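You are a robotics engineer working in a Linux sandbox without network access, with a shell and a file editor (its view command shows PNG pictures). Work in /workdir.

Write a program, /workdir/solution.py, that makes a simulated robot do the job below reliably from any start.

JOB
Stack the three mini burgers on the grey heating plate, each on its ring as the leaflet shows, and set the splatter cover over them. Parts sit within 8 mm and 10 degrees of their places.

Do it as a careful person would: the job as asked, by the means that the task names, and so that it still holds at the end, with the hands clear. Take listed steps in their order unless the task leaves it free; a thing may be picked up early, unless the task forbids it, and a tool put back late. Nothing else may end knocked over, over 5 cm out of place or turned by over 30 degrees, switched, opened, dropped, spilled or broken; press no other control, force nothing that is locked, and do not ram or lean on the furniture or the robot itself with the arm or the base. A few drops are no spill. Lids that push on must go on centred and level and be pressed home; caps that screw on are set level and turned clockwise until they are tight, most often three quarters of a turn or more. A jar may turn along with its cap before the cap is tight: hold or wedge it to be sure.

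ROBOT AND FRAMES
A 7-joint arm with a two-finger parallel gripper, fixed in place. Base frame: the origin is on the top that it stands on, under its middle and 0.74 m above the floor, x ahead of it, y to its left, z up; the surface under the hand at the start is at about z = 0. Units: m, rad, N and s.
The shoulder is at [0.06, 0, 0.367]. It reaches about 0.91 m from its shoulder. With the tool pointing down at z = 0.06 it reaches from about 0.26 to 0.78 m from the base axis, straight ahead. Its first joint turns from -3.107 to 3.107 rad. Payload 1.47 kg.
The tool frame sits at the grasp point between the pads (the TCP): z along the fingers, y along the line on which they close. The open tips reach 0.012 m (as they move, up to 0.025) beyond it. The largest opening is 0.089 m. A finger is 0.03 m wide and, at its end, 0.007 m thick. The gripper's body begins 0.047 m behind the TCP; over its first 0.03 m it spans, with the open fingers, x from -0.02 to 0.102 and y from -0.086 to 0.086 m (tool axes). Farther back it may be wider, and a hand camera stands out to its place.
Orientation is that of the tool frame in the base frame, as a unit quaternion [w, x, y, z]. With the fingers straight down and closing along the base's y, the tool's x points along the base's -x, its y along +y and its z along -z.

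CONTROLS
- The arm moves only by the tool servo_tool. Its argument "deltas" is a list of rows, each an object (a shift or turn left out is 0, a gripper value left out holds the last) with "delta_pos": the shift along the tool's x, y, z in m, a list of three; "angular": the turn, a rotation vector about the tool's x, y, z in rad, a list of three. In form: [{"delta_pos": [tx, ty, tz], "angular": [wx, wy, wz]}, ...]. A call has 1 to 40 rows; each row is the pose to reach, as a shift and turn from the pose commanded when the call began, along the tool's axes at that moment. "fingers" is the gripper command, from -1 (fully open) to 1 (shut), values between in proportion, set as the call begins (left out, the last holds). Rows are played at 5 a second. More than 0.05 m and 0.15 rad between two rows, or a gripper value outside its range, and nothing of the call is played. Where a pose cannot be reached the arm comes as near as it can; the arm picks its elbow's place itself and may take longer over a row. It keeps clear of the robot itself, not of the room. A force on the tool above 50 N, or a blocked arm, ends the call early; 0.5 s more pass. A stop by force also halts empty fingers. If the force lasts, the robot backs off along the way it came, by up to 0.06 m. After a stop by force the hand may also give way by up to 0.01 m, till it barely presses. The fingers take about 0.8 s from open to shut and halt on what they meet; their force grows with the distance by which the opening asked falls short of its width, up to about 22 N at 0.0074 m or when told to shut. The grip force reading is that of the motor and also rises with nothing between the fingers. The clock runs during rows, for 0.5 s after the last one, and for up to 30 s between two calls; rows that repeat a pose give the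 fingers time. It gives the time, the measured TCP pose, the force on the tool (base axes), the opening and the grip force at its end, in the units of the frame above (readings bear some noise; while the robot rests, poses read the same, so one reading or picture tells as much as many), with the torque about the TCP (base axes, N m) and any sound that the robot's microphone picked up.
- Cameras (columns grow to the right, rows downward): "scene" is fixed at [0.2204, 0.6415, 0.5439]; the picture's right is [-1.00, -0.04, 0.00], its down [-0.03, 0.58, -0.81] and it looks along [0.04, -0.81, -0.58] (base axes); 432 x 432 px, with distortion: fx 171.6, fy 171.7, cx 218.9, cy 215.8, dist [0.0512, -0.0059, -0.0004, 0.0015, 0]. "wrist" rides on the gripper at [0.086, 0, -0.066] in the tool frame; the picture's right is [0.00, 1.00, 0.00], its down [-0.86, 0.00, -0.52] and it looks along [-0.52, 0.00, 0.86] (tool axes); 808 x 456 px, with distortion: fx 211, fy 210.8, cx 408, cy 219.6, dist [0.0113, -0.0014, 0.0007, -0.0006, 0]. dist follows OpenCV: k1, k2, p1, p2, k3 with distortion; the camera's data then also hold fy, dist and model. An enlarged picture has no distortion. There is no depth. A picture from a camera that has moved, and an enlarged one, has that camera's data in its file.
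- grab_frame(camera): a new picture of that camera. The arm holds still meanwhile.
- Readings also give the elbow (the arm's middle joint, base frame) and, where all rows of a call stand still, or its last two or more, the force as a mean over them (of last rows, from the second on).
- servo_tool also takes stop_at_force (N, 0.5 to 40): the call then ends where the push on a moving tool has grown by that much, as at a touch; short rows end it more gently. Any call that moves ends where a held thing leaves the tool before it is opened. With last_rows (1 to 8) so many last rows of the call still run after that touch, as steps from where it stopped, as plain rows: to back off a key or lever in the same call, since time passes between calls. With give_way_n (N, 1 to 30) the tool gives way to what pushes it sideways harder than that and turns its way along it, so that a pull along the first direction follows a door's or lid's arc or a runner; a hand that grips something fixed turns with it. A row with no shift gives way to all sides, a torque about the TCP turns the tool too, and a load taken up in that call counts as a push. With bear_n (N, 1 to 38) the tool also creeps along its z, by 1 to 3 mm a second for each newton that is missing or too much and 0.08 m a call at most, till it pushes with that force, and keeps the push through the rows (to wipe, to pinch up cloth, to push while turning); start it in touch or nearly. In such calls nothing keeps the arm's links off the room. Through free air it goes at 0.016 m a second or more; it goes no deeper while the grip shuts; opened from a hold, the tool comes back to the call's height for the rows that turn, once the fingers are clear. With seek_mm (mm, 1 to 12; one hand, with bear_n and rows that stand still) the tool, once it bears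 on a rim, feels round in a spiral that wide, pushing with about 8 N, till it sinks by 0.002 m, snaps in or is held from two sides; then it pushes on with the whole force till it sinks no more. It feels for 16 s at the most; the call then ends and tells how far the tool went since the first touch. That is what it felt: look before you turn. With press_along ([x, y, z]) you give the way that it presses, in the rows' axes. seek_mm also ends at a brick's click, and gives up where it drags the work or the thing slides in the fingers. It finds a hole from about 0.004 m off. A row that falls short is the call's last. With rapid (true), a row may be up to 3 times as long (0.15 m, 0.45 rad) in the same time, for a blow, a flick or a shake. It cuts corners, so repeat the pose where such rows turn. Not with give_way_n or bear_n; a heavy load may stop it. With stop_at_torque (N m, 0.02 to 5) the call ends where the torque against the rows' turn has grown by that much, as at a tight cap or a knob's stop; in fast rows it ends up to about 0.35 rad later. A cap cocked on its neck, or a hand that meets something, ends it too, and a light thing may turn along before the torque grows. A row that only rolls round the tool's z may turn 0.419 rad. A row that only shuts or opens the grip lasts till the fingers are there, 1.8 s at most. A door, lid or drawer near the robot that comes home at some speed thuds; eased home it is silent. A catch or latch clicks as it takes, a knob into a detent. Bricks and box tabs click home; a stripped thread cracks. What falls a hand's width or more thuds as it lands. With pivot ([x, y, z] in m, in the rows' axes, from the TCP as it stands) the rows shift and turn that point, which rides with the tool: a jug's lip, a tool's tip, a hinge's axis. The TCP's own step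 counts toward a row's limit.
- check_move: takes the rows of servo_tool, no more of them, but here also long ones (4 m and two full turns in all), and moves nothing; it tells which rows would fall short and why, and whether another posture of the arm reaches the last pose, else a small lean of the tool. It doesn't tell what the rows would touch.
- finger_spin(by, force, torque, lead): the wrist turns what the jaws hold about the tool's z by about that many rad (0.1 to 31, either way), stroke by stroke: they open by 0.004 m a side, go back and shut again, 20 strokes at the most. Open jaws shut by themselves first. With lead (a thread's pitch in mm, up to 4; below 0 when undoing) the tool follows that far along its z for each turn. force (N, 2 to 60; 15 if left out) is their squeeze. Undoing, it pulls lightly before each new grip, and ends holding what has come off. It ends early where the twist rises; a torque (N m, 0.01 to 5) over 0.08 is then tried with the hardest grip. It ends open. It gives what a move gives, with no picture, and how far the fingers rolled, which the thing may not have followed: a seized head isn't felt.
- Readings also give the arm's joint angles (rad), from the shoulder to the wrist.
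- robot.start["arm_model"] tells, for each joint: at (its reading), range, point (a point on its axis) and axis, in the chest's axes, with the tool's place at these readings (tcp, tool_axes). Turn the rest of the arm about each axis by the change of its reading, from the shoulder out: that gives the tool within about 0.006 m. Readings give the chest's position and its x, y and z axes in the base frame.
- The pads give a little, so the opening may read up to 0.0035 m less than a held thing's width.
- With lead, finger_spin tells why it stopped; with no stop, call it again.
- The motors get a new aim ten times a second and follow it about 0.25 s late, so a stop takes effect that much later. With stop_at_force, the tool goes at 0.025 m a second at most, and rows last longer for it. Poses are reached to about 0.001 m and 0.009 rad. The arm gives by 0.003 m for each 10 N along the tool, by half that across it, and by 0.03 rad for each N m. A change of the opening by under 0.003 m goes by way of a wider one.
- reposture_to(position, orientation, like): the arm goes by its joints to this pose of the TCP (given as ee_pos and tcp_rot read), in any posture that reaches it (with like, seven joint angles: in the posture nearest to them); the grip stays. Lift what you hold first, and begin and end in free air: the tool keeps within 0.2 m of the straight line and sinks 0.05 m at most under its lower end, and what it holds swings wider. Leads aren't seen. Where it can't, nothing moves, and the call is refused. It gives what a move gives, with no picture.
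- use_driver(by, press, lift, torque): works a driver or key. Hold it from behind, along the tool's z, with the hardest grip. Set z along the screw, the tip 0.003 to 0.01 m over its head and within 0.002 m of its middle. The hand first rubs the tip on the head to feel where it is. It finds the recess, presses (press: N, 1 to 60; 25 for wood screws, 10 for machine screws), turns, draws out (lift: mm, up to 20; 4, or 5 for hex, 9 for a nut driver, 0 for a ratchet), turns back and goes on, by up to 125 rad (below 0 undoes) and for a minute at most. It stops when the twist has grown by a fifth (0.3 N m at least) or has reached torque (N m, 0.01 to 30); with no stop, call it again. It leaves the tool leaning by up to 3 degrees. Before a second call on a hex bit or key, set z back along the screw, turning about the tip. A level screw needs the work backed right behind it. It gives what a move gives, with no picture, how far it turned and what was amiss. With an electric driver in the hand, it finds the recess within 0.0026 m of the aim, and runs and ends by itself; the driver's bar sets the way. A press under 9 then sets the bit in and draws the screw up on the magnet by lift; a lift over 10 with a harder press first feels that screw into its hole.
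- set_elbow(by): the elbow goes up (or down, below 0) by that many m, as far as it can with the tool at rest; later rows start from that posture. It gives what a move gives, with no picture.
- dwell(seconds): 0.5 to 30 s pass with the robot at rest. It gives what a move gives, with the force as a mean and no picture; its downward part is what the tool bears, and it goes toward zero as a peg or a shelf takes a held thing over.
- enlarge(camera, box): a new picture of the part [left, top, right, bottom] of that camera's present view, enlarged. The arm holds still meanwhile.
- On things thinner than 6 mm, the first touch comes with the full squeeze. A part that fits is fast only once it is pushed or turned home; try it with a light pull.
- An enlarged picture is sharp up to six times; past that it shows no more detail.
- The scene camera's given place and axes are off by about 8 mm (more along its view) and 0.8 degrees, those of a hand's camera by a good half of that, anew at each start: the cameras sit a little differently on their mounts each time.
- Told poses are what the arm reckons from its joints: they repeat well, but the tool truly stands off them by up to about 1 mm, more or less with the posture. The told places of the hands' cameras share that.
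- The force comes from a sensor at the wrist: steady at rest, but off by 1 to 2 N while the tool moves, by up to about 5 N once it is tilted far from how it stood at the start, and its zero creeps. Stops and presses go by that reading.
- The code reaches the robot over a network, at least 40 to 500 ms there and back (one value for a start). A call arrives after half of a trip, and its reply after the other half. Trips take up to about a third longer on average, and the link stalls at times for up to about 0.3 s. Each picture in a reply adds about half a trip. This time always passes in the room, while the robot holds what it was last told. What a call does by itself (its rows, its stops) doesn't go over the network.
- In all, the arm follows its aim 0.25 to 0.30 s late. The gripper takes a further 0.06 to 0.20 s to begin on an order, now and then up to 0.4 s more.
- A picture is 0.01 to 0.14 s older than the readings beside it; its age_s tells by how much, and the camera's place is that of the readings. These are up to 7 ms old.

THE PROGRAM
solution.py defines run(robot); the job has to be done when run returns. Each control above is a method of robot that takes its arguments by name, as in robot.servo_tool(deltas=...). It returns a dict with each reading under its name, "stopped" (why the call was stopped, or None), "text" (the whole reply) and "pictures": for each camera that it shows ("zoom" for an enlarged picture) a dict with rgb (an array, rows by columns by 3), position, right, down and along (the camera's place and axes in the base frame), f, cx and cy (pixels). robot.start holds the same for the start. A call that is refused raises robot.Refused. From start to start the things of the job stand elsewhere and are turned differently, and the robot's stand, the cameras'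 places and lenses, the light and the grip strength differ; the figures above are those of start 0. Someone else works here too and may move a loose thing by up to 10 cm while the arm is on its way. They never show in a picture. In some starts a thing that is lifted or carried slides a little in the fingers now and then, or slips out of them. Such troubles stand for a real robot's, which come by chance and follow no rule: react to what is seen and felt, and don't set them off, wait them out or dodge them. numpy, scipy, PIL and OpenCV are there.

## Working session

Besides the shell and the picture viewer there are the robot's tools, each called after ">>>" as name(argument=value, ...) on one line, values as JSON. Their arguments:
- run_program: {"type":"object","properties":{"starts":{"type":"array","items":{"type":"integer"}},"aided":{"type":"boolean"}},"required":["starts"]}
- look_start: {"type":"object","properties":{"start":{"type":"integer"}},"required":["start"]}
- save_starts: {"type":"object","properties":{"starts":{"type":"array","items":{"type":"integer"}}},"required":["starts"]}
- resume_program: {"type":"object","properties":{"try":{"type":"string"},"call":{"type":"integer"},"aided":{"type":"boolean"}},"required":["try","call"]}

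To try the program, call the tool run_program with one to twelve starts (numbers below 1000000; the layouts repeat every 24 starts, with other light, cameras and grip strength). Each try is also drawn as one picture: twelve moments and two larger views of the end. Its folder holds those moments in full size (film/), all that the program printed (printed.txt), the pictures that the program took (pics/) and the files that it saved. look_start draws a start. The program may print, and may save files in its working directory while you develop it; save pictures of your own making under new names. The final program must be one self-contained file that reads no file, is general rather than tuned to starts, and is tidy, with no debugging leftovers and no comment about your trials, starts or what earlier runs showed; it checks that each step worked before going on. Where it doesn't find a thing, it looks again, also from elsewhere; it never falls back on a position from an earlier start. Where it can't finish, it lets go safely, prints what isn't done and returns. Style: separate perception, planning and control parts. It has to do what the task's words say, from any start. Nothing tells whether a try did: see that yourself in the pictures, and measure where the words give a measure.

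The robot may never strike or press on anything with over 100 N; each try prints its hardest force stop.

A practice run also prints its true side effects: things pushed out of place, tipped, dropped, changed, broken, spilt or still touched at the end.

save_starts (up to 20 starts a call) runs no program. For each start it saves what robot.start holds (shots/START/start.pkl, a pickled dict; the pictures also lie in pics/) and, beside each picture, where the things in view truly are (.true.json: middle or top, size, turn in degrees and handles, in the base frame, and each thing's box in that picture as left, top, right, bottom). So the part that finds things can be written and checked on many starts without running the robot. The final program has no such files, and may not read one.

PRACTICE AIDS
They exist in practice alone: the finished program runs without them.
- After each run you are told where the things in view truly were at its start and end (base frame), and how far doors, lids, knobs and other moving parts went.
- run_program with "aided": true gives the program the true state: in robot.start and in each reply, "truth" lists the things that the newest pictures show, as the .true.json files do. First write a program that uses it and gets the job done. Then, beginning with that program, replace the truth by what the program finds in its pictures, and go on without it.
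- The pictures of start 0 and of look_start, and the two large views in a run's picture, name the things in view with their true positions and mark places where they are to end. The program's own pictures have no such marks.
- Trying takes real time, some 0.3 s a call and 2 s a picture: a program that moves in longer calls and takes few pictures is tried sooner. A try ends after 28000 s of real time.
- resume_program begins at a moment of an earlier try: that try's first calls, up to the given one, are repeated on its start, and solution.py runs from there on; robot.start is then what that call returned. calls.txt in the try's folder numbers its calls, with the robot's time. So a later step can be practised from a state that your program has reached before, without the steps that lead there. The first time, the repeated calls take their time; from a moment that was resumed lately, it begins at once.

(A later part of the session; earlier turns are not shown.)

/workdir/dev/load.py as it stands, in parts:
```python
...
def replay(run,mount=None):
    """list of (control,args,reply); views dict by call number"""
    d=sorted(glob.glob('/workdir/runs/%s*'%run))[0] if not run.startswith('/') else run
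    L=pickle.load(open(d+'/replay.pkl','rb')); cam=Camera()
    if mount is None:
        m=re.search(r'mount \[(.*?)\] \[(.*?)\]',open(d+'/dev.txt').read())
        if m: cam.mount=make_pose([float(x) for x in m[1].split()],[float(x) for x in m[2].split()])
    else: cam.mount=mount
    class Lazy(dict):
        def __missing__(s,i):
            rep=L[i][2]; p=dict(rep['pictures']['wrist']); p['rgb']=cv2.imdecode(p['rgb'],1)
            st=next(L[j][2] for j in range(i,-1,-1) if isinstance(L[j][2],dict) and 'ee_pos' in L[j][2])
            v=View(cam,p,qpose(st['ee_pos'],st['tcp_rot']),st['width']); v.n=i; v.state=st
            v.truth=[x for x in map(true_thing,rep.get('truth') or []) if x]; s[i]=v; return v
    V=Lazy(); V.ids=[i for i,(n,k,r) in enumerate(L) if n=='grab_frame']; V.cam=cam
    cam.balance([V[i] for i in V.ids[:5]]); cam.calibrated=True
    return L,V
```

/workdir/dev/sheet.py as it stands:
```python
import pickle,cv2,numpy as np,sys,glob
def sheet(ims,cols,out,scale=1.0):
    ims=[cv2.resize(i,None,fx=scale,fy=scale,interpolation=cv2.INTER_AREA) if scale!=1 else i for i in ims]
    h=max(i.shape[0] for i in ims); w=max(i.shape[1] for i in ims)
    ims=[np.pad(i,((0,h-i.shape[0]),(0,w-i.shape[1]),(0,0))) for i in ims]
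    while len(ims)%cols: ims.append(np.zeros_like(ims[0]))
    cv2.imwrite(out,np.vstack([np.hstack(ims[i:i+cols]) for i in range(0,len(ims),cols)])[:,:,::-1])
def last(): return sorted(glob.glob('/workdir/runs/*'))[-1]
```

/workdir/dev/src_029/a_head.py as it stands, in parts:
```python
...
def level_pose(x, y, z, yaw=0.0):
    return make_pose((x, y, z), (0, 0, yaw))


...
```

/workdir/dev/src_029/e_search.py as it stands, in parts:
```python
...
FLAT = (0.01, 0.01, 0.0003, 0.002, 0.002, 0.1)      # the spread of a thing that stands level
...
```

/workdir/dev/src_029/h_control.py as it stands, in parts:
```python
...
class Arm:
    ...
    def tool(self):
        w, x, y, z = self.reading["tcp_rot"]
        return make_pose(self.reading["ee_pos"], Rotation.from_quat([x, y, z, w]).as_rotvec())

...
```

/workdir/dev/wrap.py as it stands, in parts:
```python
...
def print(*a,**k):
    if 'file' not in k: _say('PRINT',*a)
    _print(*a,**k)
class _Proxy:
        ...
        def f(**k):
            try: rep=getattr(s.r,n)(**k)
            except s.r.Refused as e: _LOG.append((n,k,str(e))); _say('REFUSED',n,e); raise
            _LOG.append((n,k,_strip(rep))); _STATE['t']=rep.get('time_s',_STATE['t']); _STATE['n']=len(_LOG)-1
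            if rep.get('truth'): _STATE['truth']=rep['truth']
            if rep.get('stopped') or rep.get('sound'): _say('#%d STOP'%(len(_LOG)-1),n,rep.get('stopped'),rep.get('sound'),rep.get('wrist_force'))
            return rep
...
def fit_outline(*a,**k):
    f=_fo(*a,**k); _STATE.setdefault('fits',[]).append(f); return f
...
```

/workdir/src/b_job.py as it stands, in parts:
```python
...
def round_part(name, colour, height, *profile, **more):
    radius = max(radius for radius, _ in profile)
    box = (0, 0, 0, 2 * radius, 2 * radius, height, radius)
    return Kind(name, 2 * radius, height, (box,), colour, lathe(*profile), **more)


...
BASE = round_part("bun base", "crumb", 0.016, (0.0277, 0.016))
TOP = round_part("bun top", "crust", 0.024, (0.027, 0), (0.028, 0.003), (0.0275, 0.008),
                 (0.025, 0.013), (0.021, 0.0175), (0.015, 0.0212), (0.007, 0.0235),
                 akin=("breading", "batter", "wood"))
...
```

```bash
cd /workdir && cat dev/simplan.py dev/ed.py; cat src/g_plan.py
```

```text
"""offline run of the job's planning with perfect perception. usage: simplan.py run-globs"""
exec(open('/workdir/dev/load.py').read())
KN={k.name:k for k in NAMES.values()}; KN['stand']=STAND; KN['upturned bun']=KN['upturned bun top']=UPTURNED_TOP; KN['upturned bun base']=UPTURNED_BASE
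def load_scene(d,n=1):
    sc=Scene()
    for name,pose in pickle.load(open(d+'/scene%d.pkl'%n,'rb')):
        if name=='table': sc.table=pose; continue
        t=Thing(KN[name],pose)
        if t.kind in PARTS+(UPTURNED_TOP,UPTURNED_BASE): sc.loose.append(t)
        elif t.kind is PLATE: sc.plate=t
        elif t.kind is COVER: sc.cover=t
        elif t.kind is LEAFLET: sc.leaflet=t
        elif t.kind is not STAND: sc.boards.append(t)
    sc.walls=walls_round(sc.table)
    return sc
class FakeArm:
    def __init__(s,K): s.K=K; s.tool=hand_out(0,.44,.39,.45); s.joints=K.solve(s.tool); s.opening=.089; s.reading={'stopped':None}; s.log=[]
    def slide(s,g):
        q=s.K.solve(g,s.joints); s.tool=g
        if q is not None and not is_like(q,s.joints): s.log.append('X!')
        if q is None: s.log.append('X')
        else: s.joints=q; s.log.append('s')
        return True
    def feel_to(s,g): s.slide(g); return 0.0
    def swing(s,t,q): s.tool,s.joints=t,q; s.log.append('W'); return True
    def set_fingers(s,o): s.opening=o
    def squeeze(s,o): s.opening=o+.003
    def load_stirred(s): return False
    def is_at(s,p,t=.003): return True
    def holds(s): return True
    def look(s): return None
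follow_parts=lambda *a: None; locate_held=lambda v,k,p: p
_wo=Planner.way_out
def _w(s,*a): print('   way out'); return _wo(s,*a)
Planner.way_out=_w
class Sim(Job):
    def find(s,t,v): return True
    def check_place(s,v,g): pass
    def drop_disturbed(s,v): return False
    def survey(s): raise SystemExit
    def approach(s,t,g):
        r=Job.approach(s,t,g); s.info='%-14s %s tilt %2.0f grip tw %5.2f ln %5.2f'%(t.kind.name,t.pose[:2,3].round(2),np.degrees(tilt_of(t.pose)),twist_of(r),np.arcsin((inverse(t.pose)@r)[2,0])); return r
    def let_go(s):
        s.info+=' | put tw %5.2f q %s'%(twist_of(s.arm.tool),s.arm.joints.round(1)); Job.let_go(s)
def simulate(d,verbose):
    class R: start=pickle.load(open('/workdir/shots/0/start.pkl','rb'))
    j=Sim(R); j.scene=j.planner.scene=load_scene(d); j.arm=FakeArm(j.planner.kinematics); t00=time.time(); n=0; mx=0
    while not j.covered and n<30:
        t0=time.time(); j.arm.log=[]; n+=1; j.info=''
        try: j.step()
        except Trouble as e: print(os.path.basename(d),'move',n,'TROUBLE',e,j.info); return j
        if verbose: print(n,j.info,''.join(j.arm.log),'%.1fs'%(time.time()-t0))
        elif 'X' in j.arm.log: print('   unreachable',n,j.info,''.join(j.arm.log))
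    print(os.path.basename(d),'moves',n,'covered',j.covered,'cpu %.0f'%(time.time()-t00)); return j
if sys.argv[0].endswith('simplan.py'):
    for a in sys.argv[1:]:
        for d in sorted(glob.glob('/workdir/runs/%s*'%a)):
            if os.path.exists(d+'/scene1.pkl'): simulate(d,'-v' in sys.argv)
def sub(f,*pairs):
    p='/workdir/src/%s.py'%f; s=open(p).read()
    for a,b in zip(pairs[::2],pairs[1::2]):
        assert s.count(a)==1,(f,a,s.count(a)); s=s.replace(a,b)
    open(p,'w').write(s)
def cut(f,a,b,new):
    """replace from start of a up to start of b"""
    p='/workdir/src/%s.py'%f; s=open(p).read(); i=s.index(a); j=s.index(b,i+1) if b else len(s)
    open(p,'w').write(s[:i]+new+s[j:])


# =============================================================================
# Planning
# =============================================================================

SHOULDER = np.array([0.06, 0.0])
# The grips that are tried, as steps of turn (in degrees), leans, and how far the fingers may stay
# short of the thing's middle: coarsely, then finely, then at the edge of what can be reached.
GRIP_GRIDS = ((15, np.arange(-4, 6) * 0.15, 0.0), (6, np.arange(-9, 13) * 0.075, 0.0),
              (10, np.arange(-6, 10) * 0.1, 0.009))
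# A bun is turned over by gripping it at a steep lean and swinging the hand level the other way.
STEEP_LEANS = {UPTURNED_TOP: (-0.95, -0.87, -0.79, -0.71), UPTURNED_BASE: (-0.79, -0.71, -0.63)}
LEVEL_LEAN = 1.5
TIP_GAP = 0.0025        # between the fingertips and the underside of the part they hold
LEAST_ROOM = 0.001      # between the hand and anything else, beyond that thing's berth
SPARE_OPENING = 0.016
LOOK_HEIGHT = 0.10
ABOVE = 0.04
HOVER = 0.05
COVER_HOVER = 0.09
ROUTE_HEIGHTS = (0.0, 0.13, 0.17, 0.22, 0.28, 0.34)


def hand_down(position, yaw, lean=0.0):
    """The pose of a hand that points down with its camera toward yaw; lean raises the camera."""
    return level_pose(*position, yaw) @ make_pose(turn=(0, -lean, 0)) @ np.diag([1, -1, -1, 1.0])


def hand_out(bearing, radius, z, lean=0.0, twist=0.0):
    """A hand at this bearing and distance from the shoulder; untwisted, its camera is outside."""
    x, y = SHOULDER + radius * np.array([np.cos(bearing), np.sin(bearing)])
    return turned(hand_down((x, y, z), bearing, lean), -twist)


def bearing_of(pose):
    return float(np.arctan2(pose[1, 3] - SHOULDER[1], pose[0, 3] - SHOULDER[0]))


def twist_of(tool):
    """How far the wrist is turned from having the camera outside."""
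    return wrap(yaw_of(tool) - bearing_of(tool))


def raised(pose, height):
    return shifted(pose, (0, 0, height))


def backed(tool, way):
    """A tool pose drawn back along the fingers."""
    return tool @ make_pose((0, 0, -way))


@lru_cache(maxsize=None)
def hand_points(opening):
    """Points on the fingers and on the gripper's body, in the tool frame."""
    z, inner, outer = np.array(finger_sections(opening))[::-1].T
    xs = np.linspace(-FINGER_WIDTH / 2, FINGER_WIDTH / 2, 5)
    levels = [*(z[-1] - np.array([0, 0.005, 0.012, 0.024, 0.036, 0.048])), PALM, z[0]]
    fingers = [lattice(xs, np.outer((-1, 1), (np.interp(level, z, inner),
                                              np.interp(level, z, outer))).ravel(), [level])
               for level in levels]
    body = [rectangle(most - least, width, level, 0.016) + ((least + most) / 2, 0, 0)
            for level, least, most, width in HAND_SLICES]
    palm = lattice((-0.005, 0.018), np.linspace(-0.04, 0.04, 5), [HAND_SLICES[0][0]])
    return np.vstack(fingers + body + [palm])


def body_points(kind):
    """Points on a carried thing, in its own frame."""
    _, _, _, length, width, height, _ = kind.boxes[0]
    return np.vstack([circle(width / 2, z, 16) if kind.round else rectangle(length, width, z, 0.015)
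                      for z in (0, height)])


def turns(axis, angles):
    """The rotations about the y (1) or z (2) axis by these angles."""
    return Rotation.from_rotvec(np.outer(angles, np.eye(3)[axis])).as_matrix()


def roll_and_bend(rotations):
    """The angles of rotations that are a turn about z and then one about y."""
    return (np.arctan2(-rotations[:, 0, 1], rotations[:, 1, 1]),
            np.arctan2(-rotations[:, 2, 0], rotations[:, 2, 2]))


class Kinematics:
    """The arm's chain of joints. Standing straight, they turn about z and y by turns."""

    def __init__(self, start):
        model, chest = start["arm_model"], np.array(start["chest position"])
        self.home, self.limits = np.array(model["at"]), np.array(model["range"])
        self.points, self.axes = np.array(model["point"]) + chest, unit(np.array(model["axis"]))
        self.tool = make_pose(model["tcp"] + chest, turn_of(np.array(model["tool_axes"]).T))
        self.straight, points = self.chain(np.zeros(7))
        self.shoulder = points[1]
        self.upper_arm, self.forearm, self.hand = np.diff(
            [points[1], points[3], points[5], self.straight[:3, 3]], axis=0)

    def chain(self, joints):
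        """The tool's pose, and a point on each joint's axis."""
        pose, points = np.eye(4), []
        for point, axis, angle in zip(self.points, self.axes, joints - self.home):
            points.append(pose[:3, :3] @ point + pose[:3, 3])
            turn = make_pose(turn=axis * angle)
            turn[:3, 3] = point - turn[:3, :3] @ point
            pose = pose @ turn
        return pose @ self.tool, np.array(points)

    def postures(self, tool):
        """The elbow-up joint angles that reach a pose, one row for each roll of the last joint."""
        q7 = wrap(np.arange(120) * np.pi / 60 - twist_of(tool))
        hand = tool[:3, :3] @ self.straight[:3, :3].T @ turns(2, -q7)
        span = tool[:3, 3] - hand @ self.hand - self.shoulder
        along, hinge = unit(span), hand[:, :, 1]
        (upper, fore), (upper_angle, fore_angle) = zip(*[
            (np.hypot(x, z), np.arctan2(x, z)) for x, _, z in (self.upper_arm, self.forearm)])
        with np.errstate(invalid="ignore"):
            q4 = np.arccos(((span ** 2).sum(1) - upper ** 2 - fore ** 2) / (2 * upper * fore))
            q4 = np.where(np.isnan(q4), -9.0, q4 + upper_angle - fore_angle)
            x, _, z = (self.upper_arm + turns(1, q4) @ self.forearm).T
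            span_angle = np.arctan2(x, z)
            # The elbow swings round the span till the forearm is square to the wrist's hinge.
            square = np.cross(along, hinge)
            slant = np.tan(q4 - span_angle) * np.linalg.norm(square, axis=1)
            cosine = -(along * hinge).sum(1) / slant
            sine = np.sqrt(1 - cosine ** 2) * np.where(square[:, 2] < 0, 1, -1)
        down = cosine[:, None] * np.cross(unit(square), along) + sine[:, None] * unit(square)
        valid = np.isfinite(sine) & (q4 > 0) & (down[:, 2] < 0)
        frames = np.stack([down, np.cross(along, down), along], -1)[valid]
        hand, q4, q7 = hand[valid], q4[valid], q7[valid]
        if not valid.any():
            return np.empty((0, 7))
        arm = frames @ turns(1, -span_angle[valid])
        q3 = wrap(np.arctan2(arm[:, 2, 1], -arm[:, 2, 0]), np.pi)
        q1, q2 = roll_and_bend(arm @ turns(2, -q3))
        q5, q6 = roll_and_bend((arm @ turns(1, q4)).transpose(0, 2, 1) @ hand)
        joints = np.c_[q1, q2, q3, q4, q5, q6, q7]
        least, most = self.limits.T
        return joints[np.all((joints > least + 0.08) & (joints < most - 0.08), axis=1)]

    def solve(self, tool, like=None, loyalty=0.15):
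        """The easiest joint angles that reach a pose, not far from those given, or None."""
        postures = self.postures(tool)
        cost = strain_of(postures)
        if like is not None:
            cost += loyalty * np.abs(postures - like).sum(1)
        return postures[cost.argmin()] if len(postures) else None

    def choices(self, tool, like):
        """The easy postures for a pose that differ in the roll of the wrist, the easiest first."""
        postures, chosen = self.postures(tool), []
        cost = strain_of(postures) + 0.03 * np.abs(postures - like).sum(1)
        for index in cost.argsort():
            differs = all(abs(postures[index, 4] - other[4]) > 2 for other in chosen)
            if differs and cost[index] < cost.min() + 1:
                chosen.append(postures[index])
        return chosen


def strain_of(joints):
    """Dislike of an elbow swung aside, a rolled wrist, and a folded or stretched arm."""
    _, q2, q3, q4, q5, _, _ = np.abs(joints).T
    return (q3 * (0.2 + 2 * q2) + 0.1 * q5 + 3 * np.maximum(0, q5 - 2.65)
            + 5 * np.maximum(0, q4 - 2.97) + 2 * np.maximum(0, 0.9 - q4))


def is_like(joints, other):
    """Whether the arm gets from one posture to the other without a swing of its elbow or wrist."""
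    first, second = (np.array([q2 * np.cos(q3), q2 * np.sin(q3), q4, q5, q6, q7 / 1.5])
                     for _, q2, q3, q4, q5, q6, q7 in (joints, other))
    return np.abs(first - second).max() < 0.8


@dataclass
class Load:
    """A thing in the hand, and its pose in the tool frame."""
    thing: Thing
    pose: np.ndarray


class Planner:
    """Chooses grips, ways to set down, viewpoints and routes that keep clear of the scene."""

    def __init__(self, kinematics, scene):
        self.kinematics, self.scene = kinematics, scene
        self.shunned = []

    def shun(self, tool, dislike=1.0):
        """Takes note of a tool pose at which something has gone wrong."""
        self.shunned.append((tool, dislike))

    def room(self, tool, opening, load=None, but=None):
        """The clearance of the hand, with its load, at a pose."""
        points = hand_points(round(opening, 3))
        if load is not None:
            points = np.vstack([points, transform(load.pose, body_points(load.thing.kind))])
        return self.scene.clearance(transform(tool, points), load.thing if load else but)

    def arm_room(self, joints):
        """The clearance of the forearm and the wrist."""
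        points = self.kinematics.chain(joints)[1]
        balls = np.vstack([np.linspace(*points[3:5], 5), np.linspace(*points[5:7], 3)])
        return self.scene.clearance(balls, radii=0.06)

    def strain(self, *tools):
        """How awkward it is to pass through these poses in one posture; endless if it cannot be."""
        worst, last = 0.0, None
        for tool in tools:
            joints = self.kinematics.solve(tool, last)
            if joints is None or self.arm_room(joints) < 0 \
                    or last is not None and not is_like(joints, last):
                return np.inf
            failures = sum(dislike for other, dislike in self.shunned
                           if np.less(difference(tool, other), (0.02, 0.2)).all())
            worst, last = max(worst, strain_of(joints) + failures), joints
        return worst

    def cheapest(self, options, thing, place, lift, leave, later=lambda key: 0.0):
        """The best of some (cost, tool pose, key) options for holding a thing at a place.

        The fingers must be able to open and shut there. The hand, full or empty, must be able
        to come and go as leave tells. A pose may be lifted a little to clear what lies under the
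        fingertips. later tells by an option's key what it will cost afterwards.
        Returns the cost and the pose.
        """
        shut, wide = thing.kind.width, thing.kind.width + SPARE_OPENING
        least = min(LEAST_ROOM, thing.kind.height / 8)
        best = (np.inf, None)
        for cost, lowest, key in sorted(options, key=lambda option: option[0]):
            if cost >= best[0]:
                break
            cost += later(key)
            height = 0.0
            while height <= lift and cost < best[0]:
                tool = shifted(lowest, place[:3, 2] * height)
                lack = least - min(self.room(tool, opening, but=thing) for opening in (shut, wide))
                if lack < 0:
                    break
                height += max(lack + 0.0001, 0.0007)
            else:
                continue
            load = Load(thing, inverse(tool) @ place)
            room = min(self.room(leave(tool, way), wide, load if way > 0.02 else None, thing)
                       for way in (0.005, 0.015, 0.03, HOVER, 0.07, 0.09))
            cost += 100 * height + 100 * max(0, 0.006 - room)
            if room > least and cost < best[0]:
                cost += self.strain(leave(tool, HOVER), tool)
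                if cost < best[0]:
                    best = (cost, tool)
        return best

    def grip(self, thing, goal=None, near=None):
        """The tool pose for gripping a thing so that it can be set down on a goal, or None."""
        kind = thing.kind
        gap, lift = TIP_GAP, min(0.004, kind.height - TIP_GAP - 0.004)
        if kind is COVER:
            gap += KNOB_FOOT
        elif kind is CHEDDAR:
            gap, lift = -TIP_GAP, TIP_GAP + 0.002
        elif kind is UPTURNED_TOP:
            gap, lift = 0.008, 0.008

        @lru_cache(maxsize=None)
        def later(key):
            if goal is None:
                return 0.0
            return self.set_down(Load(thing, inverse(grip_pose(kind, gap, *key))), goal)[0]

        for step, leans, short in GRIP_GRIDS:
            options = []
            yaws = np.radians(np.arange(0, 360, 90 if kind.square else step))
            for yaw, lean in itertools.product(yaws, leans):
                tool = thing.pose @ grip_pose(kind, gap, yaw, lean, short)
                cost = abs(lean) * (1.2 if lean > 0 else 1.6) + posture_cost(tool, near)
                if kind is COVER:
                    cost += abs(np.cos(yaw))
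                options.append((cost, tool, (yaw if kind is COVER else 0.0, lean, short)))
            tool = self.cheapest(options, thing, thing.pose, lift, backed, later)[1]
            if tool is not None:
                return tool
        return None

    def steep_grip(self, bun):
        """A grip on the rim of an upturned bun, with the camera as low as it goes, or None."""
        kind, options = bun.kind, []
        pad = make_pose((0, 0, 0.009 - tip_reach(kind.width)))
        for yaw, lean in itertools.product(np.radians(np.arange(0, 360, 15)), STEEP_LEANS[kind]):
            tool = bun.pose @ (hand_down((0, 0, kind.pivot), yaw, lean) @ pad if kind.pivot
                               else grip_pose(kind, LEAST_ROOM, yaw, lean, 0.0))
            options.append((2 + 2 * lean + posture_cost(tool, None), tool, None))
        return self.cheapest(options, bun, bun.pose, 0.003, backed)[1]

    def tipping_pose(self, bun):
        """A pose just over bare table with the hand level and the camera up, or None."""
        for place in self.parking_places(bun):
            tools = [hand_down(place[:3, 3] + (0, 0, 0.05), yaw, LEVEL_LEAN)
                     for yaw in np.radians(np.arange(0, 360, 15))]
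            options = [(posture_cost(tool, None), tool, None) for tool in tools]
            tool = self.cheapest(options, bun, place, 0.012, raised)[1]
            if tool is not None:
                return tool
        return None

    def set_down(self, load, goal, near=None):
        """The cost and the tool pose for setting a load on a goal, turned as its shape allows."""
        thing = load.thing
        step = 180 if thing.kind is COVER else 90 if thing.kind.square else 15
        tools = [turned(goal, yaw) @ inverse(load.pose)
                 for yaw in np.radians(np.arange(0, 360, step))]
        options = [(posture_cost(tool, near), tool, None) for tool in tools]
        return self.cheapest(options, thing, goal, 0.006, raised)

    def viewpoint(self, tool, opening):
        """A pose above a grip, and aside if it can be, that shows the thing at another angle."""
        aside = [tool[:3, 1] * 0.06, tool[:3, 1] * -0.06, tool[:3, 0] * -0.05, np.zeros(3)]
        poses = [shifted(backed(tool, height), shift * (1, 1, 0))
                 for height in (LOOK_HEIGHT, LOOK_HEIGHT + 0.05, HOVER) for shift in aside]
        for pose in poses:
            if self.room(pose, opening) > 0.02 and self.strain(pose) < 0.5:
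                return pose
        return backed(tool, HOVER)

    def parking_places(self, thing):
        """The nearest places on bare table where a thing is out of the way and easy to grip."""
        inland = cv2.distanceTransform(self.scene.table.astype(np.uint8), cv2.DIST_L2, 5) * CELL
        cells = CELLS[::4, ::4][inland[::4, ::4] > max(0.12, thing.kind.extent)]
        radius = np.linalg.norm(cells[:, :2] - SHOULDER, axis=1)
        cells = cells[(radius > 0.25) & (radius < 0.62) & (cells[:, 0] > 0)]
        _, _, _, length, width, height, _ = thing.kind.boxes[0]
        turn = level_pose(0, 0, 0, yaw_of(thing.pose))
        spine = transform(turn, lattice(np.linspace(-0.5, 0.5, 5) * (length - width), [0], [0.002]))
        room = np.min([other.distance(cells[:, None] + spine).min(1) - width / 2
                       - 0.05 * (max(height, other.kind.height) > 0.05)
                       for other in self.scene.things(but=thing)], axis=0)
        cost = np.linalg.norm(cells - thing.pose[:3, 3], axis=1) + 20 * np.maximum(0, 0.032 - room)
        return [shifted(turn, cells[index]) for index in cost.argsort()[:40:8] if room[index] > 0]

    def line_is_clear(self, start, goal, opening, load):
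        """Whether a straight way is no tighter than its ends, or wide enough anyway."""
        count = int(np.linalg.norm(goal[:3, 3] - start[:3, 3]) / 0.015) + 3
        rooms = [self.room(between(start, goal, part), opening, load)
                 for part in np.linspace(0, 1, count)]
        return min(rooms) > min(0.015, rooms[0], rooms[-1]) - 0.002

    def way_out(self, tool, opening, load):
        """A pose a little nearer to the open air that the hand can slide to."""
        outward = tool[:2, 3] - SHOULDER
        aside = unit(outward) * np.clip(0.4 - np.linalg.norm(outward), -0.06, 0.06)
        up = np.clip(0.35 - tool[2, 3], 0, 0.06)
        least = min(0.02, self.room(tool, opening, load))
        for pose in (shifted(tool, shift) for shift in ((*aside, up), (0, 0, up), (*aside, 0))):
            if self.room(pose, opening, load) >= least \
                    and self.line_is_clear(tool, pose, opening, load):
                return pose
        return tool

    def least_room(self, start, goal, opening, load):
        """The clearance that a sweep has to keep: a safe one, or nearly that at its ends."""
        return min(0.02, self.room(start, opening, load), self.room(goal, opening, load)) - 0.003

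    def sweep_is_clear(self, start, goal, opening, load, least):
        for joints in np.linspace(start, goal, int(np.abs(goal - start).max() / 0.07) + 3):
            if self.room(self.kinematics.chain(joints)[0], opening, load) < least \
                    or self.arm_room(joints) < min(0.0, self.arm_room(start) - 0.002):
                return False
        return True

    def route(self, joints, goal, opening, load):
        """The lowest clear route to a pose as a list of joint angles, or None."""
        solve, start = self.kinematics.solve, self.kinematics.chain(joints)[0]
        least = self.least_room(start, goal, opening, load)
        bearing = (bearing_of(start) + bearing_of(goal)) / 2
        twist = (twist_of(start) + twist_of(goal)) / 2
        ends = self.kinematics.choices(goal, joints)
        for end, z, upright in itertools.product(ends, ROUTE_HEIGHTS, (True, False)):
            first, last = (None if z < pose[2, 3] + 0.01 else
                           solve(raised(pose, z - pose[2, 3]) if upright
                                 else backed(pose, (pose[2, 3] - z) / pose[2, 2]), like, 1.0)
                           for pose, like in ((start, joints), (goal, end)))
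            halfway = (joints + end) / 2
            for radius in (None, 0.4, 0.3) if z else (None,):
                middle = radius and solve(hand_out(bearing, radius, z, 0, twist), halfway)
                route = [via for via in (first, middle, last, end) if via is not None]
                if all(self.sweep_is_clear(a, b, opening, load, least)
                       for a, b in zip([joints] + route, route)):
                    return route
        return None


def grip_pose(kind, gap, yaw, lean, short):
    """The tool's pose in a thing's frame for a grip with the lowest point of the tips at gap."""
    # A leaning finger meets the thing near the lower corner of its tip.
    along = min(FINGER_WIDTH / 2, 0.003 / max(1e-6, abs(np.sin(lean))))
    contact = (np.sign(lean) * (along - FINGER_WIDTH / 2), 0, tip_reach(kind.width))
    spot = (-np.sign(lean) * short, 0, gap + along * abs(np.sin(lean)))
    return level_pose(0, 0, 0, yaw) @ hand_down(spot, 0.0, lean) @ make_pose(np.negative(contact))


def posture_cost(tool, near):
    """Dislike of a twisted or sideways tipped hand, and of leaving a pose already taken."""
    cost = 0.06 * twist_of(tool) ** 2 + 1.5 * abs(tool[2, 1])
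    if near is not None:
        cost += 0.8 * np.linalg.norm(turn_of(inverse(near) @ tool))
    return cost
```

```bash
cd /workdir && cat > /tmp/t2.py <<'E'
exec(open('/workdir/dev/load.py').read())
import re
cases=[]
for d in sorted(glob.glob('/workdir/runs/034_start*')):
    ns=sorted({int(m) for m in re.findall(r'#(\d+) find upturned',open(d+'/dev.txt').read())})
    L,V=replay(d)
    for n in ns:
        v=V[n]
        for t in v.truth:
            if t.kind is BASE and t.tilt>175 and np.linalg.norm(t.centre[:2]-v.tool[:2,3])<0.13 and t.centre[2]<0.009: cases.append((d[-3:],n,v,t))
print(len(cases))
for prof in [((0.027,0),(0.028,0.006),(0.024,0.016)),
             ((0.0277,0),(0.028,0.006),(0.025,0.016)),
             ((0.0277,0),(0.028,0.008),(0.027,0.013),(0.025,0.016)),
             ((0.0277,0),(0.028,0.008),(0.0272,0.012),(0.024,0.016)),
             ((0.0277,0),(0.028,0.010),(0.0272,0.0135),(0.025,0.016)),
             ((0.0277,0),(0.028,0.008),(0.026,0.016)),
             ((0.028,0),(0.028,0.010),(0.0252,0.016)),
             ((0.027,0),(0.028,0.004),(0.028,0.011),(0.025,0.016)),
             ]:
    k=round_part('u',TOP.colour,0.016,*prof,akin=TOP.akin)
    F=[fit_outline([v],k,level_pose(*t.centre[:2],0,0),FLAT,0.005) for _,_,v,t in cases]
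    print(prof,'cost %.1f max %.1f sup %.3f'%(np.mean([f.cost for f in F]),max(f.cost for f in F),np.mean([f.support for f in F])))
E
python /tmp/t2.py
```

```text
20
((0.027, 0), (0.028, 0.006), (0.024, 0.016)) cost 15.0 max 21.0 sup 0.955
((0.0277, 0), (0.028, 0.006), (0.025, 0.016)) cost 17.3 max 30.0 sup 0.985
((0.0277, 0), (0.028, 0.008), (0.027, 0.013), (0.025, 0.016)) cost 18.0 max 29.0 sup 0.959
((0.0277, 0), (0.028, 0.008), (0.0272, 0.012), (0.024, 0.016)) cost 10.9 max 17.7 sup 0.969
((0.0277, 0), (0.028, 0.01), (0.0272, 0.0135), (0.025, 0.016)) cost 23.8 max 32.0 sup 0.941
((0.0277, 0), (0.028, 0.008), (0.026, 0.016)) cost 30.9 max 50.4 sup 0.882
((0.028, 0), (0.028, 0.01), (0.0252, 0.016)) cost 23.6 max 38.1 sup 0.935
((0.027, 0), (0.028, 0.004), (0.028, 0.011), (0.025, 0.016)) cost 14.3 max 19.6 sup 0.970
```

```bash
cd /workdir && cat > /tmp/t2b.py <<'E'
s=open('/tmp/t2.py').read()
exec(s[:s.index('for prof in')])
for prof in [((0.027,0),(0.028,0.005),(0.0275,0.011),(0.024,0.016)),
             ((0.0277,0),(0.028,0.010),(0.024,0.016)),
             ((0.027,0),(0.028,0.004),(0.028,0.010),(0.024,0.016)),
             ((0.027,0),(0.028,0.010),(0.024,0.016)),
             ((0.027,0),(0.028,0.003),(0.028,0.011),(0.023,0.016)),
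             ]:
    k=round_part('u',TOP.colour,0.016,*prof,akin=TOP.akin)
    F=[fit_outline([v],k,level_pose(*t.centre[:2],0,0),FLAT,0.005) for _,_,v,t in cases]
    print(prof,'cost %.1f max %.1f sup %.3f'%(np.mean([f.cost for f in F]),max(f.cost for f in F),np.mean([f.support for f in F])))
E
python /tmp/t2b.py; grep -n "Trouble\|MOVE\|SURVEY\|STOP" runs/034_start321/dev.txt | cut -c1-170 | tail -32
```

```text
20
((0.027, 0), (0.028, 0.005), (0.0275, 0.011), (0.024, 0.016)) cost 8.6 max 17.5 sup 0.978
((0.0277, 0), (0.028, 0.01), (0.024, 0.016)) cost 10.1 max 15.6 sup 0.981
((0.027, 0), (0.028, 0.004), (0.028, 0.01), (0.024, 0.016)) cost 10.2 max 16.6 sup 0.981
((0.027, 0), (0.028, 0.01), (0.024, 0.016)) cost 11.3 max 18.4 sup 0.976
((0.027, 0), (0.028, 0.003), (0.028, 0.011), (0.023, 0.016)) cost 13.8 max 22.2 sup 0.956
119: 452.2 MOVE chicken fillet [ 0.276 -0.66   0.008] -> [ 0.2948 -0.2861  0.022 ]
130: 482.7 MOVE cheddar square [ 0.413 -0.433  0.018] -> [ 0.2895 -0.2002  0.034 ]
141: 508.4 MOVE onion ring [ 0.535 -0.604  0.   ] -> [ 0.2948 -0.2861  0.037 ]
152: 542.2 MOVE cheddar square [ 0.413 -0.521  0.018] -> [ 0.2842 -0.1144  0.034 ]
163: 567.4 MOVE patty [ 0.091 -0.472 -0.   ] -> [ 0.2895 -0.2002  0.038 ]
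174: 593.9 MOVE cheddar square [ 0.413 -0.608  0.018] -> [ 0.2948 -0.2861  0.049 ]
185: 618.7 MOVE tomato slice [ 0.184 -0.644  0.005] -> [ 0.2842 -0.1144  0.038 ]
196: 650.2 MOVE bun top [ 0.165 -0.257  0.   ] -> [ 0.2948 -0.2861  0.053 ]
202: 665.1 #439 STOP servo_tool stopped in row 1: the held thing left the tool; the commanded pose is now the measured one None [-0.4, -0.2, 0.5]
208: 674.0 MOVE bun top [0.433 0.092 0.   ] -> [ 0.2842 -0.1144  0.047 ]
214: 692.5 #458 STOP servo_tool stopped in row 2: the held thing left the tool; the commanded pose is now the measured one None [-0.1, -0.1, 0.9]
216: 699.0 PRINT Trouble: the bun top is not in the hand.
217: 699.0 MOVE bun top [0.434 0.091 0.   ] -> [ 0.2842 -0.1144  0.047 ]
225: 723.2 #479 STOP servo_tool stopped in row 9: the held thing left the tool; the commanded pose is now the measured one None [-0.3, -0.4, 1.6]
230: 726.4 MOVE bun top [0.397 0.245 0.004] -> [ 0.2895 -0.2002  0.05  ]
236: 747.1 #496 STOP reposture_to the held thing left the tool; the commanded pose is now the measured one None [-0.6, -1.6, 0.6]
238: 753.7 PRINT Trouble: the bun top is not in the hand.
239: 753.7 MOVE splatter cover [ 0.427 -0.201  0.   ] -> [0.516 0.144 0.   ]
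248: 800.1 MOVE bun top [ 0.405 -0.061  0.   ] -> [ 0.2895 -0.2002  0.05  ]
251: 803.1 PRINT Trouble: the bun top is not where it was.
252: 871.0 SURVEY 0 plate at [ 0.2896 -0.2     0.0065] tilt 0 ERR [-1.4 -1.  -0.5] true tilt 0 yawerr -0.5 mount [ 0.002  -0.001   0.0003] [ 0.0009 -0.0033 -0.005 ]
255: 871.0 PRINT Trouble: no part for the next step can be found or gripped.
256: 937.7 SURVEY 0 plate at [ 0.2895 -0.1999  0.0065] tilt 0 ERR [-1.5 -0.9 -0.5] true tilt 0 yawerr -0.5 mount [ 0.002  -0.001   0.0003] [ 0.0009 -0.0033 -0.005 ]
259: 937.7 PRINT Trouble: no part for the next step can be found or gripped.
260:1001.9 SURVEY 0 plate at [ 0.2895 -0.2001  0.0065] tilt 0 ERR [-1.5 -1.1 -0.5] true tilt 0 yawerr -0.5 mount [ 0.002  -0.001   0.0003] [ 0.0009 -0.0033 -0.005 ]
263:1001.9 PRINT Trouble: no part for the next step can be found or gripped.
264:1069.4 SURVEY 0 plate at [ 0.2897 -0.1999  0.0065] tilt 0 ERR [-1.3 -0.9 -0.5] true tilt 0 yawerr -0.5 mount [ 0.002  -0.001   0.0003] [ 0.0009 -0.0033 -0.005 ]
267:1069.4 PRINT Trouble: no part for the next step can be found or gripped.
268:1137.3 SURVEY 0 plate at [ 0.2895 -0.1999  0.0065] tilt 0 ERR [-1.5 -0.9 -0.5] true tilt 0 yawerr -0.5 mount [ 0.002  -0.001   0.0003] [ 0.0009 -0.0033 -0.005 ]
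271:1137.3 PRINT Trouble: no part for the next step can be found or gripped.
272:1198.8 SURVEY 0 plate at [ 0.2895 -0.1999  0.0065] tilt 0 ERR [-1.5 -0.9 -0.5] true tilt 0 yawerr -0.5 mount [ 0.002  -0.001   0.0003] [ 0.0009 -0.0033 -0.005 ]
275:1198.8 PRINT Trouble: no part for the next step can be found or gripped.
```

```bash
cd /workdir && sed -n 196,251p runs/034_start321/dev.txt | cut -c1-200; cat src/h_control.py
```

```text
 650.2 MOVE bun top [ 0.165 -0.257  0.   ] -> [ 0.2948 -0.2861  0.053 ]
 652.5 #430 find bun top 1 True at [ 0.1641 -0.2561  0.0121] tilt 0 ERR [-0.9 -0.1  0.1] true tilt 0 sup 1.00 sight 1.00
 655.7 #433 find bun top 1 True at [ 0.1638 -0.2563  0.0121] tilt 0 ERR [-1.2 -0.3  0.1] true tilt 0 sup 1.00 sight 1.00
 655.7 #433 find bun top 2 True at [ 0.1639 -0.2563  0.0122] tilt 0 ERR [-1.1 -0.3  0.2] true tilt 0 sup 1.00 sight 1.00
 655.7 grip twist -0.12 lean 0.00 in hand [-0.  -0.  24.1]
 664.3 squeeze 0.0520 0.0524 0.9
 665.1 #439 STOP servo_tool stopped in row 1: the held thing left the tool; the commanded pose is now the measured one None [-0.4, -0.2, 0.5]
 668.3 #442 held [-0.7  0.4 23.5] w 0.0524 g 0.9 at [ 0.2949 -0.2872  0.1153] tilt 2 ERR [-1.1 -1.2  0.3] true tilt 0 sup 0.90 sight 0.47
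 668.3 place False cheddar square [-0.2  0.5] turn 0.010 sup 0.95 sight 0.62
 673.0 let go twist 0.15 [-1.04  0.27  0.13  2.64 -0.14  0.19 -0.06] [0.0, -0.2, 0.5]
 674.0 #447 find bun top 1 True at [ 0.2956 -0.2866  0.065 ] tilt 0 ERR [-0.4 -0.6 -0. ] true tilt 0 sup 0.77 sight 1.00
 674.0 adopted bun top
 674.0 MOVE bun top [0.433 0.092 0.   ] -> [ 0.2842 -0.1144  0.047 ]
 679.5 #450 find bun top 1 True at [0.4332 0.0914 0.0121] tilt 0 ERR [-0.8 -0.6  0.1] true tilt 0 sup 1.00 sight 1.00
 683.2 #453 find bun top 1 True at [0.4334 0.0913 0.0123] tilt 0 ERR [-0.6 -0.7  0.3] true tilt 0 sup 0.95 sight 1.00
 683.2 #453 find bun top 2 True at [0.4334 0.0913 0.0124] tilt 0 ERR [-0.6 -0.7  0.4] true tilt 0 sup 1.00 sight 1.00
 683.2 grip twist 0.03 lean 0.00 in hand [ 0.  -0.  24.1]
 690.5 squeeze 0.0520 0.0524 1.5
 692.5 #458 STOP servo_tool stopped in row 2: the held thing left the tool; the commanded pose is now the measured one None [-0.1, -0.1, 0.9]
 699.0 let go twist 0.03 [ 0.22  0.31  0.02  2.55 -0.05  0.27  0.01] [0.0, -0.2, 0.8]
 699.0 PRINT Trouble: the bun top is not in the hand.
 699.0 MOVE bun top [0.434 0.091 0.   ] -> [ 0.2842 -0.1144  0.047 ]
 701.7 #466 find bun top 1 True at [0.4385 0.083  0.0121] tilt 0 ERR [-0.5 -1.   0.1] true tilt 0 sup 1.00 sight 1.00
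 704.7 #469 find bun top 1 True at [0.4382 0.0829 0.0122] tilt 0 ERR [-0.8 -1.1  0.2] true tilt 0 sup 1.00 sight 1.00
 704.7 #469 find bun top 2 True at [0.4384 0.0829 0.0124] tilt 0 ERR [-0.6 -1.1  0.4] true tilt 0 sup 1.00 sight 1.00
 704.7 grip twist -0.21 lean 0.00 in hand [ 0.  -0.  24.1]
 711.7 squeeze 0.0520 0.052 1.2
 716.7 #477 held [ 2.2  0.5 25. ] w 0.052 g 0.9 at [ 0.2874 -0.1159  0.1088] tilt 3 ERR [ 1.4 -1.9  2.8] true tilt 4 sup 1.00 sight 0.47
 716.7 place False tomato slice [-0.9  0.9] turn 0.000 sup 0.92 sight 0.59
 723.2 #479 STOP servo_tool stopped in row 9: the held thing left the tool; the commanded pose is now the measured one None [-0.3, -0.4, 1.6]
 723.2 short 0.0009
 724.5 let go twist -1.31 [-0.74  0.09  0.13  2.96 -0.74  0.09  1.9 ] [-0.3, -0.2, 0.8]
 726.4 #482 find bun top 1 True at [ 0.2852 -0.1134  0.0585] tilt 0 ERR [-0.8 -0.4 -0.5] true tilt 0 sup 0.78 sight 1.00
 726.4 adopted bun top
 726.4 MOVE bun top [0.397 0.245 0.004] -> [ 0.2895 -0.2002  0.05  ]
 730.1 #485 find bun top 1 True at [0.3943 0.2489 0.0121] tilt 0 ERR [-0.7 -1.1  0.1] true tilt 0 sup 0.97 sight 1.00
 733.0 #488 find bun top 1 True at [0.395  0.2485 0.0122] tilt 0 ERR [ 0.  -1.5  0.2] true tilt 0 sup 0.88 sight 1.00
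 733.0 #488 find bun top 2 True at [0.3947 0.2486 0.0123] tilt 0 ERR [-0.3 -1.4  0.3] true tilt 0 sup 0.92 sight 1.00
 733.0 grip twist -0.64 lean 0.00 in hand [-0.   0.  24.1]
 740.1 squeeze 0.0520 0.0524 1.0
 747.1 #496 STOP reposture_to the held thing left the tool; the commanded pose is now the measured one None [-0.6, -1.6, 0.6]
 753.7 let go twist -0.57 [-0.14  0.04 -0.04  2.68  0.    0.42  0.57] [-0.4, -0.3, 0.7]
 753.7 PRINT Trouble: the bun top is not in the hand.
 753.7 MOVE splatter cover [ 0.427 -0.201  0.   ] -> [0.516 0.144 0.   ]
 774.2 #504 find splatter cover 1 True at [ 0.4272 -0.2003  0.052 ] tilt 0 sup 0.74 sight 1.00
 777.4 #507 find splatter cover 1 True at [ 0.4274 -0.2007  0.0527] tilt 0 sup 0.78 sight 0.90
 777.4 #507 find splatter cover 2 True at [ 0.4274 -0.2005  0.0528] tilt 0 sup 0.77 sight 0.95
 777.4 grip twist 0.50 lean -0.00 in hand [  0.    0.  107.4]
 784.4 squeeze 0.0200 0.024 9.8
 793.0 #517 held [  0.2  -0.4 108.5] w 0.024 g 9.6 at [0.5162 0.1443 0.1407] tilt 1 sup 0.84 sight 0.88
 798.9 let go twist -0.27 [ 0.3   0.41  0.    2.22 -0.01  0.51  0.28] [-0.1, -0.2, 1.1]
 800.1 #523 find splatter cover 1 True at [0.5155 0.1436 0.0526] tilt 0 sup 0.96 sight 0.91
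 800.1 MOVE bun top [ 0.405 -0.061  0.   ] -> [ 0.2895 -0.2002  0.05  ]
 803.1 #526 find bun top 1 False at [ 0.4052 -0.0612  0.012 ] tilt 0 ERR [119.2  51.8 -47. ] true tilt 0 sups [0.0, 0.0]
 803.1 #526 approach raised sups []
 803.1 PRINT Trouble: the bun top is not where it was.


# =============================================================================
# Control
# =============================================================================

TOUCH_FORCE = 3.5
EASING = 0.0018         # the way back that takes the push of a touch off
HOLDING_FORCE = 0.45    # empty fingers read less, even the softest part more


class Arm:
    """The robot's controls in terms of poses, with its latest readings."""

    def __init__(self, robot):
        self.robot, self.reading = robot, robot.start
        self.camera = Camera()

    @property
    def tool(self):
        w, x, y, z = self.reading["tcp_rot"]
        return make_pose(self.reading["ee_pos"], Rotation.from_quat([x, y, z, w]).as_rotvec())

    @property
    def joints(self):
        return np.array(self.reading["joint angles"])

    @property
    def opening(self):
        return self.reading["width"]

    def call(self, control, **arguments):
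        try:
            reply = getattr(self.robot, control)(**arguments)
        except self.robot.Refused as refusal:
            raise Refusal(f"{control} was refused: {refusal}") from None
        if "ee_pos" in reply:
            self.reading = reply
            blocked = self.stopped_by("blocked") and not self.stopped_by("near the robot's body")
            if blocked or self.stopped_by("passed its limit"):
                raise Bump("the arm has run into something")
        return reply

    def look(self):
        picture = self.call("grab_frame", camera="wrist")["pictures"]["wrist"]
        return View(self.camera, picture, self.tool, self.opening)

    def is_at(self, pose, tolerance=0.003):
        shift, turn = difference(self.tool, pose)
        return shift < tolerance and turn < 10 * tolerance

    def follow(self, goal, parts, **extras):
        """Moves the tool along a straight line, in rows that end at these parts of the way."""
        change = inverse(self.tool) @ goal
        rows = [{"delta_pos": (change[:3, 3] * part).tolist(),
                 "angular": (turn_of(change) * part).tolist()} for part in parts]
        self.call("servo_tool", deltas=rows, **extras)

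    def slide(self, goal):
        """Moves the tool straight through free air. Tells whether it got there."""
        shift, turn = difference(self.tool, goal)
        count = int(min(39, max(shift / 0.025, turn / 0.1))) + 1
        self.follow(goal, np.arange(1, count + 1) / count)
        return self.is_at(goal)

    def feel_to(self, goal):
        """Moves straight and slowly till a touch, and eases off. Tells how far it stayed short."""
        start = self.tool
        way = max(difference(start, goal)[0], 0.001)
        left = np.r_[np.arange(0.0, 0.004, 0.001), 0.004, 0.006, np.arange(0.009, 0.12, 0.004)]
        self.follow(goal, 1 - left[left < way][::-1] / way, stop_at_force=TOUCH_FORCE)
        short = difference(self.tool, goal)[0]
        if not self.reading["stopped"] and short < 0.002:
            return 0.0
        if not self.load_stirred():
            self.slide(shifted(self.tool, (start - goal)[:3, 3] / way * EASING))
        return short

    def swing(self, tool, joints):
        """Moves by the joints to a pose. Tells whether the arm took the order."""
        x, y, z, w = Rotation.from_matrix(tool[:3, :3]).as_quat().tolist()
        try:
            self.call("reposture_to", position=tool[:3, 3].tolist(), orientation=[w, x, y, z],
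                      like=joints.tolist())
        except Refusal:
            return False
        return True

    def set_fingers(self, opening):
        command = np.clip(1 - 2 * opening / WIDEST_OPENING, -1, 1)
        self.call("servo_tool", deltas=[{}], fingers=float(command))

    def squeeze(self, opening):
        """Shuts the fingers on a thing and waits till they have come to rest."""
        self.set_fingers(opening)
        for _ in range(5):
            before = self.opening
            self.call("dwell", seconds=0.5)
            if abs(self.opening - before) < 0.0007 and self.opening < opening + 0.014:
                return

    def holds(self):
        """Whether the fingers press on something. A weak reading is taken again, as it is noisy."""
        for _ in range(5):
            if self.reading["grip_force"] > HOLDING_FORCE:
                return True
            self.call("dwell", seconds=0.5)
        return False

    def stopped_by(self, words):
        return words in (self.reading["stopped"] or "")

    def load_stirred(self):
        """Whether the last move ended early because a held thing seemed to leave the fingers."""
        return self.stopped_by("left the tool")
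```

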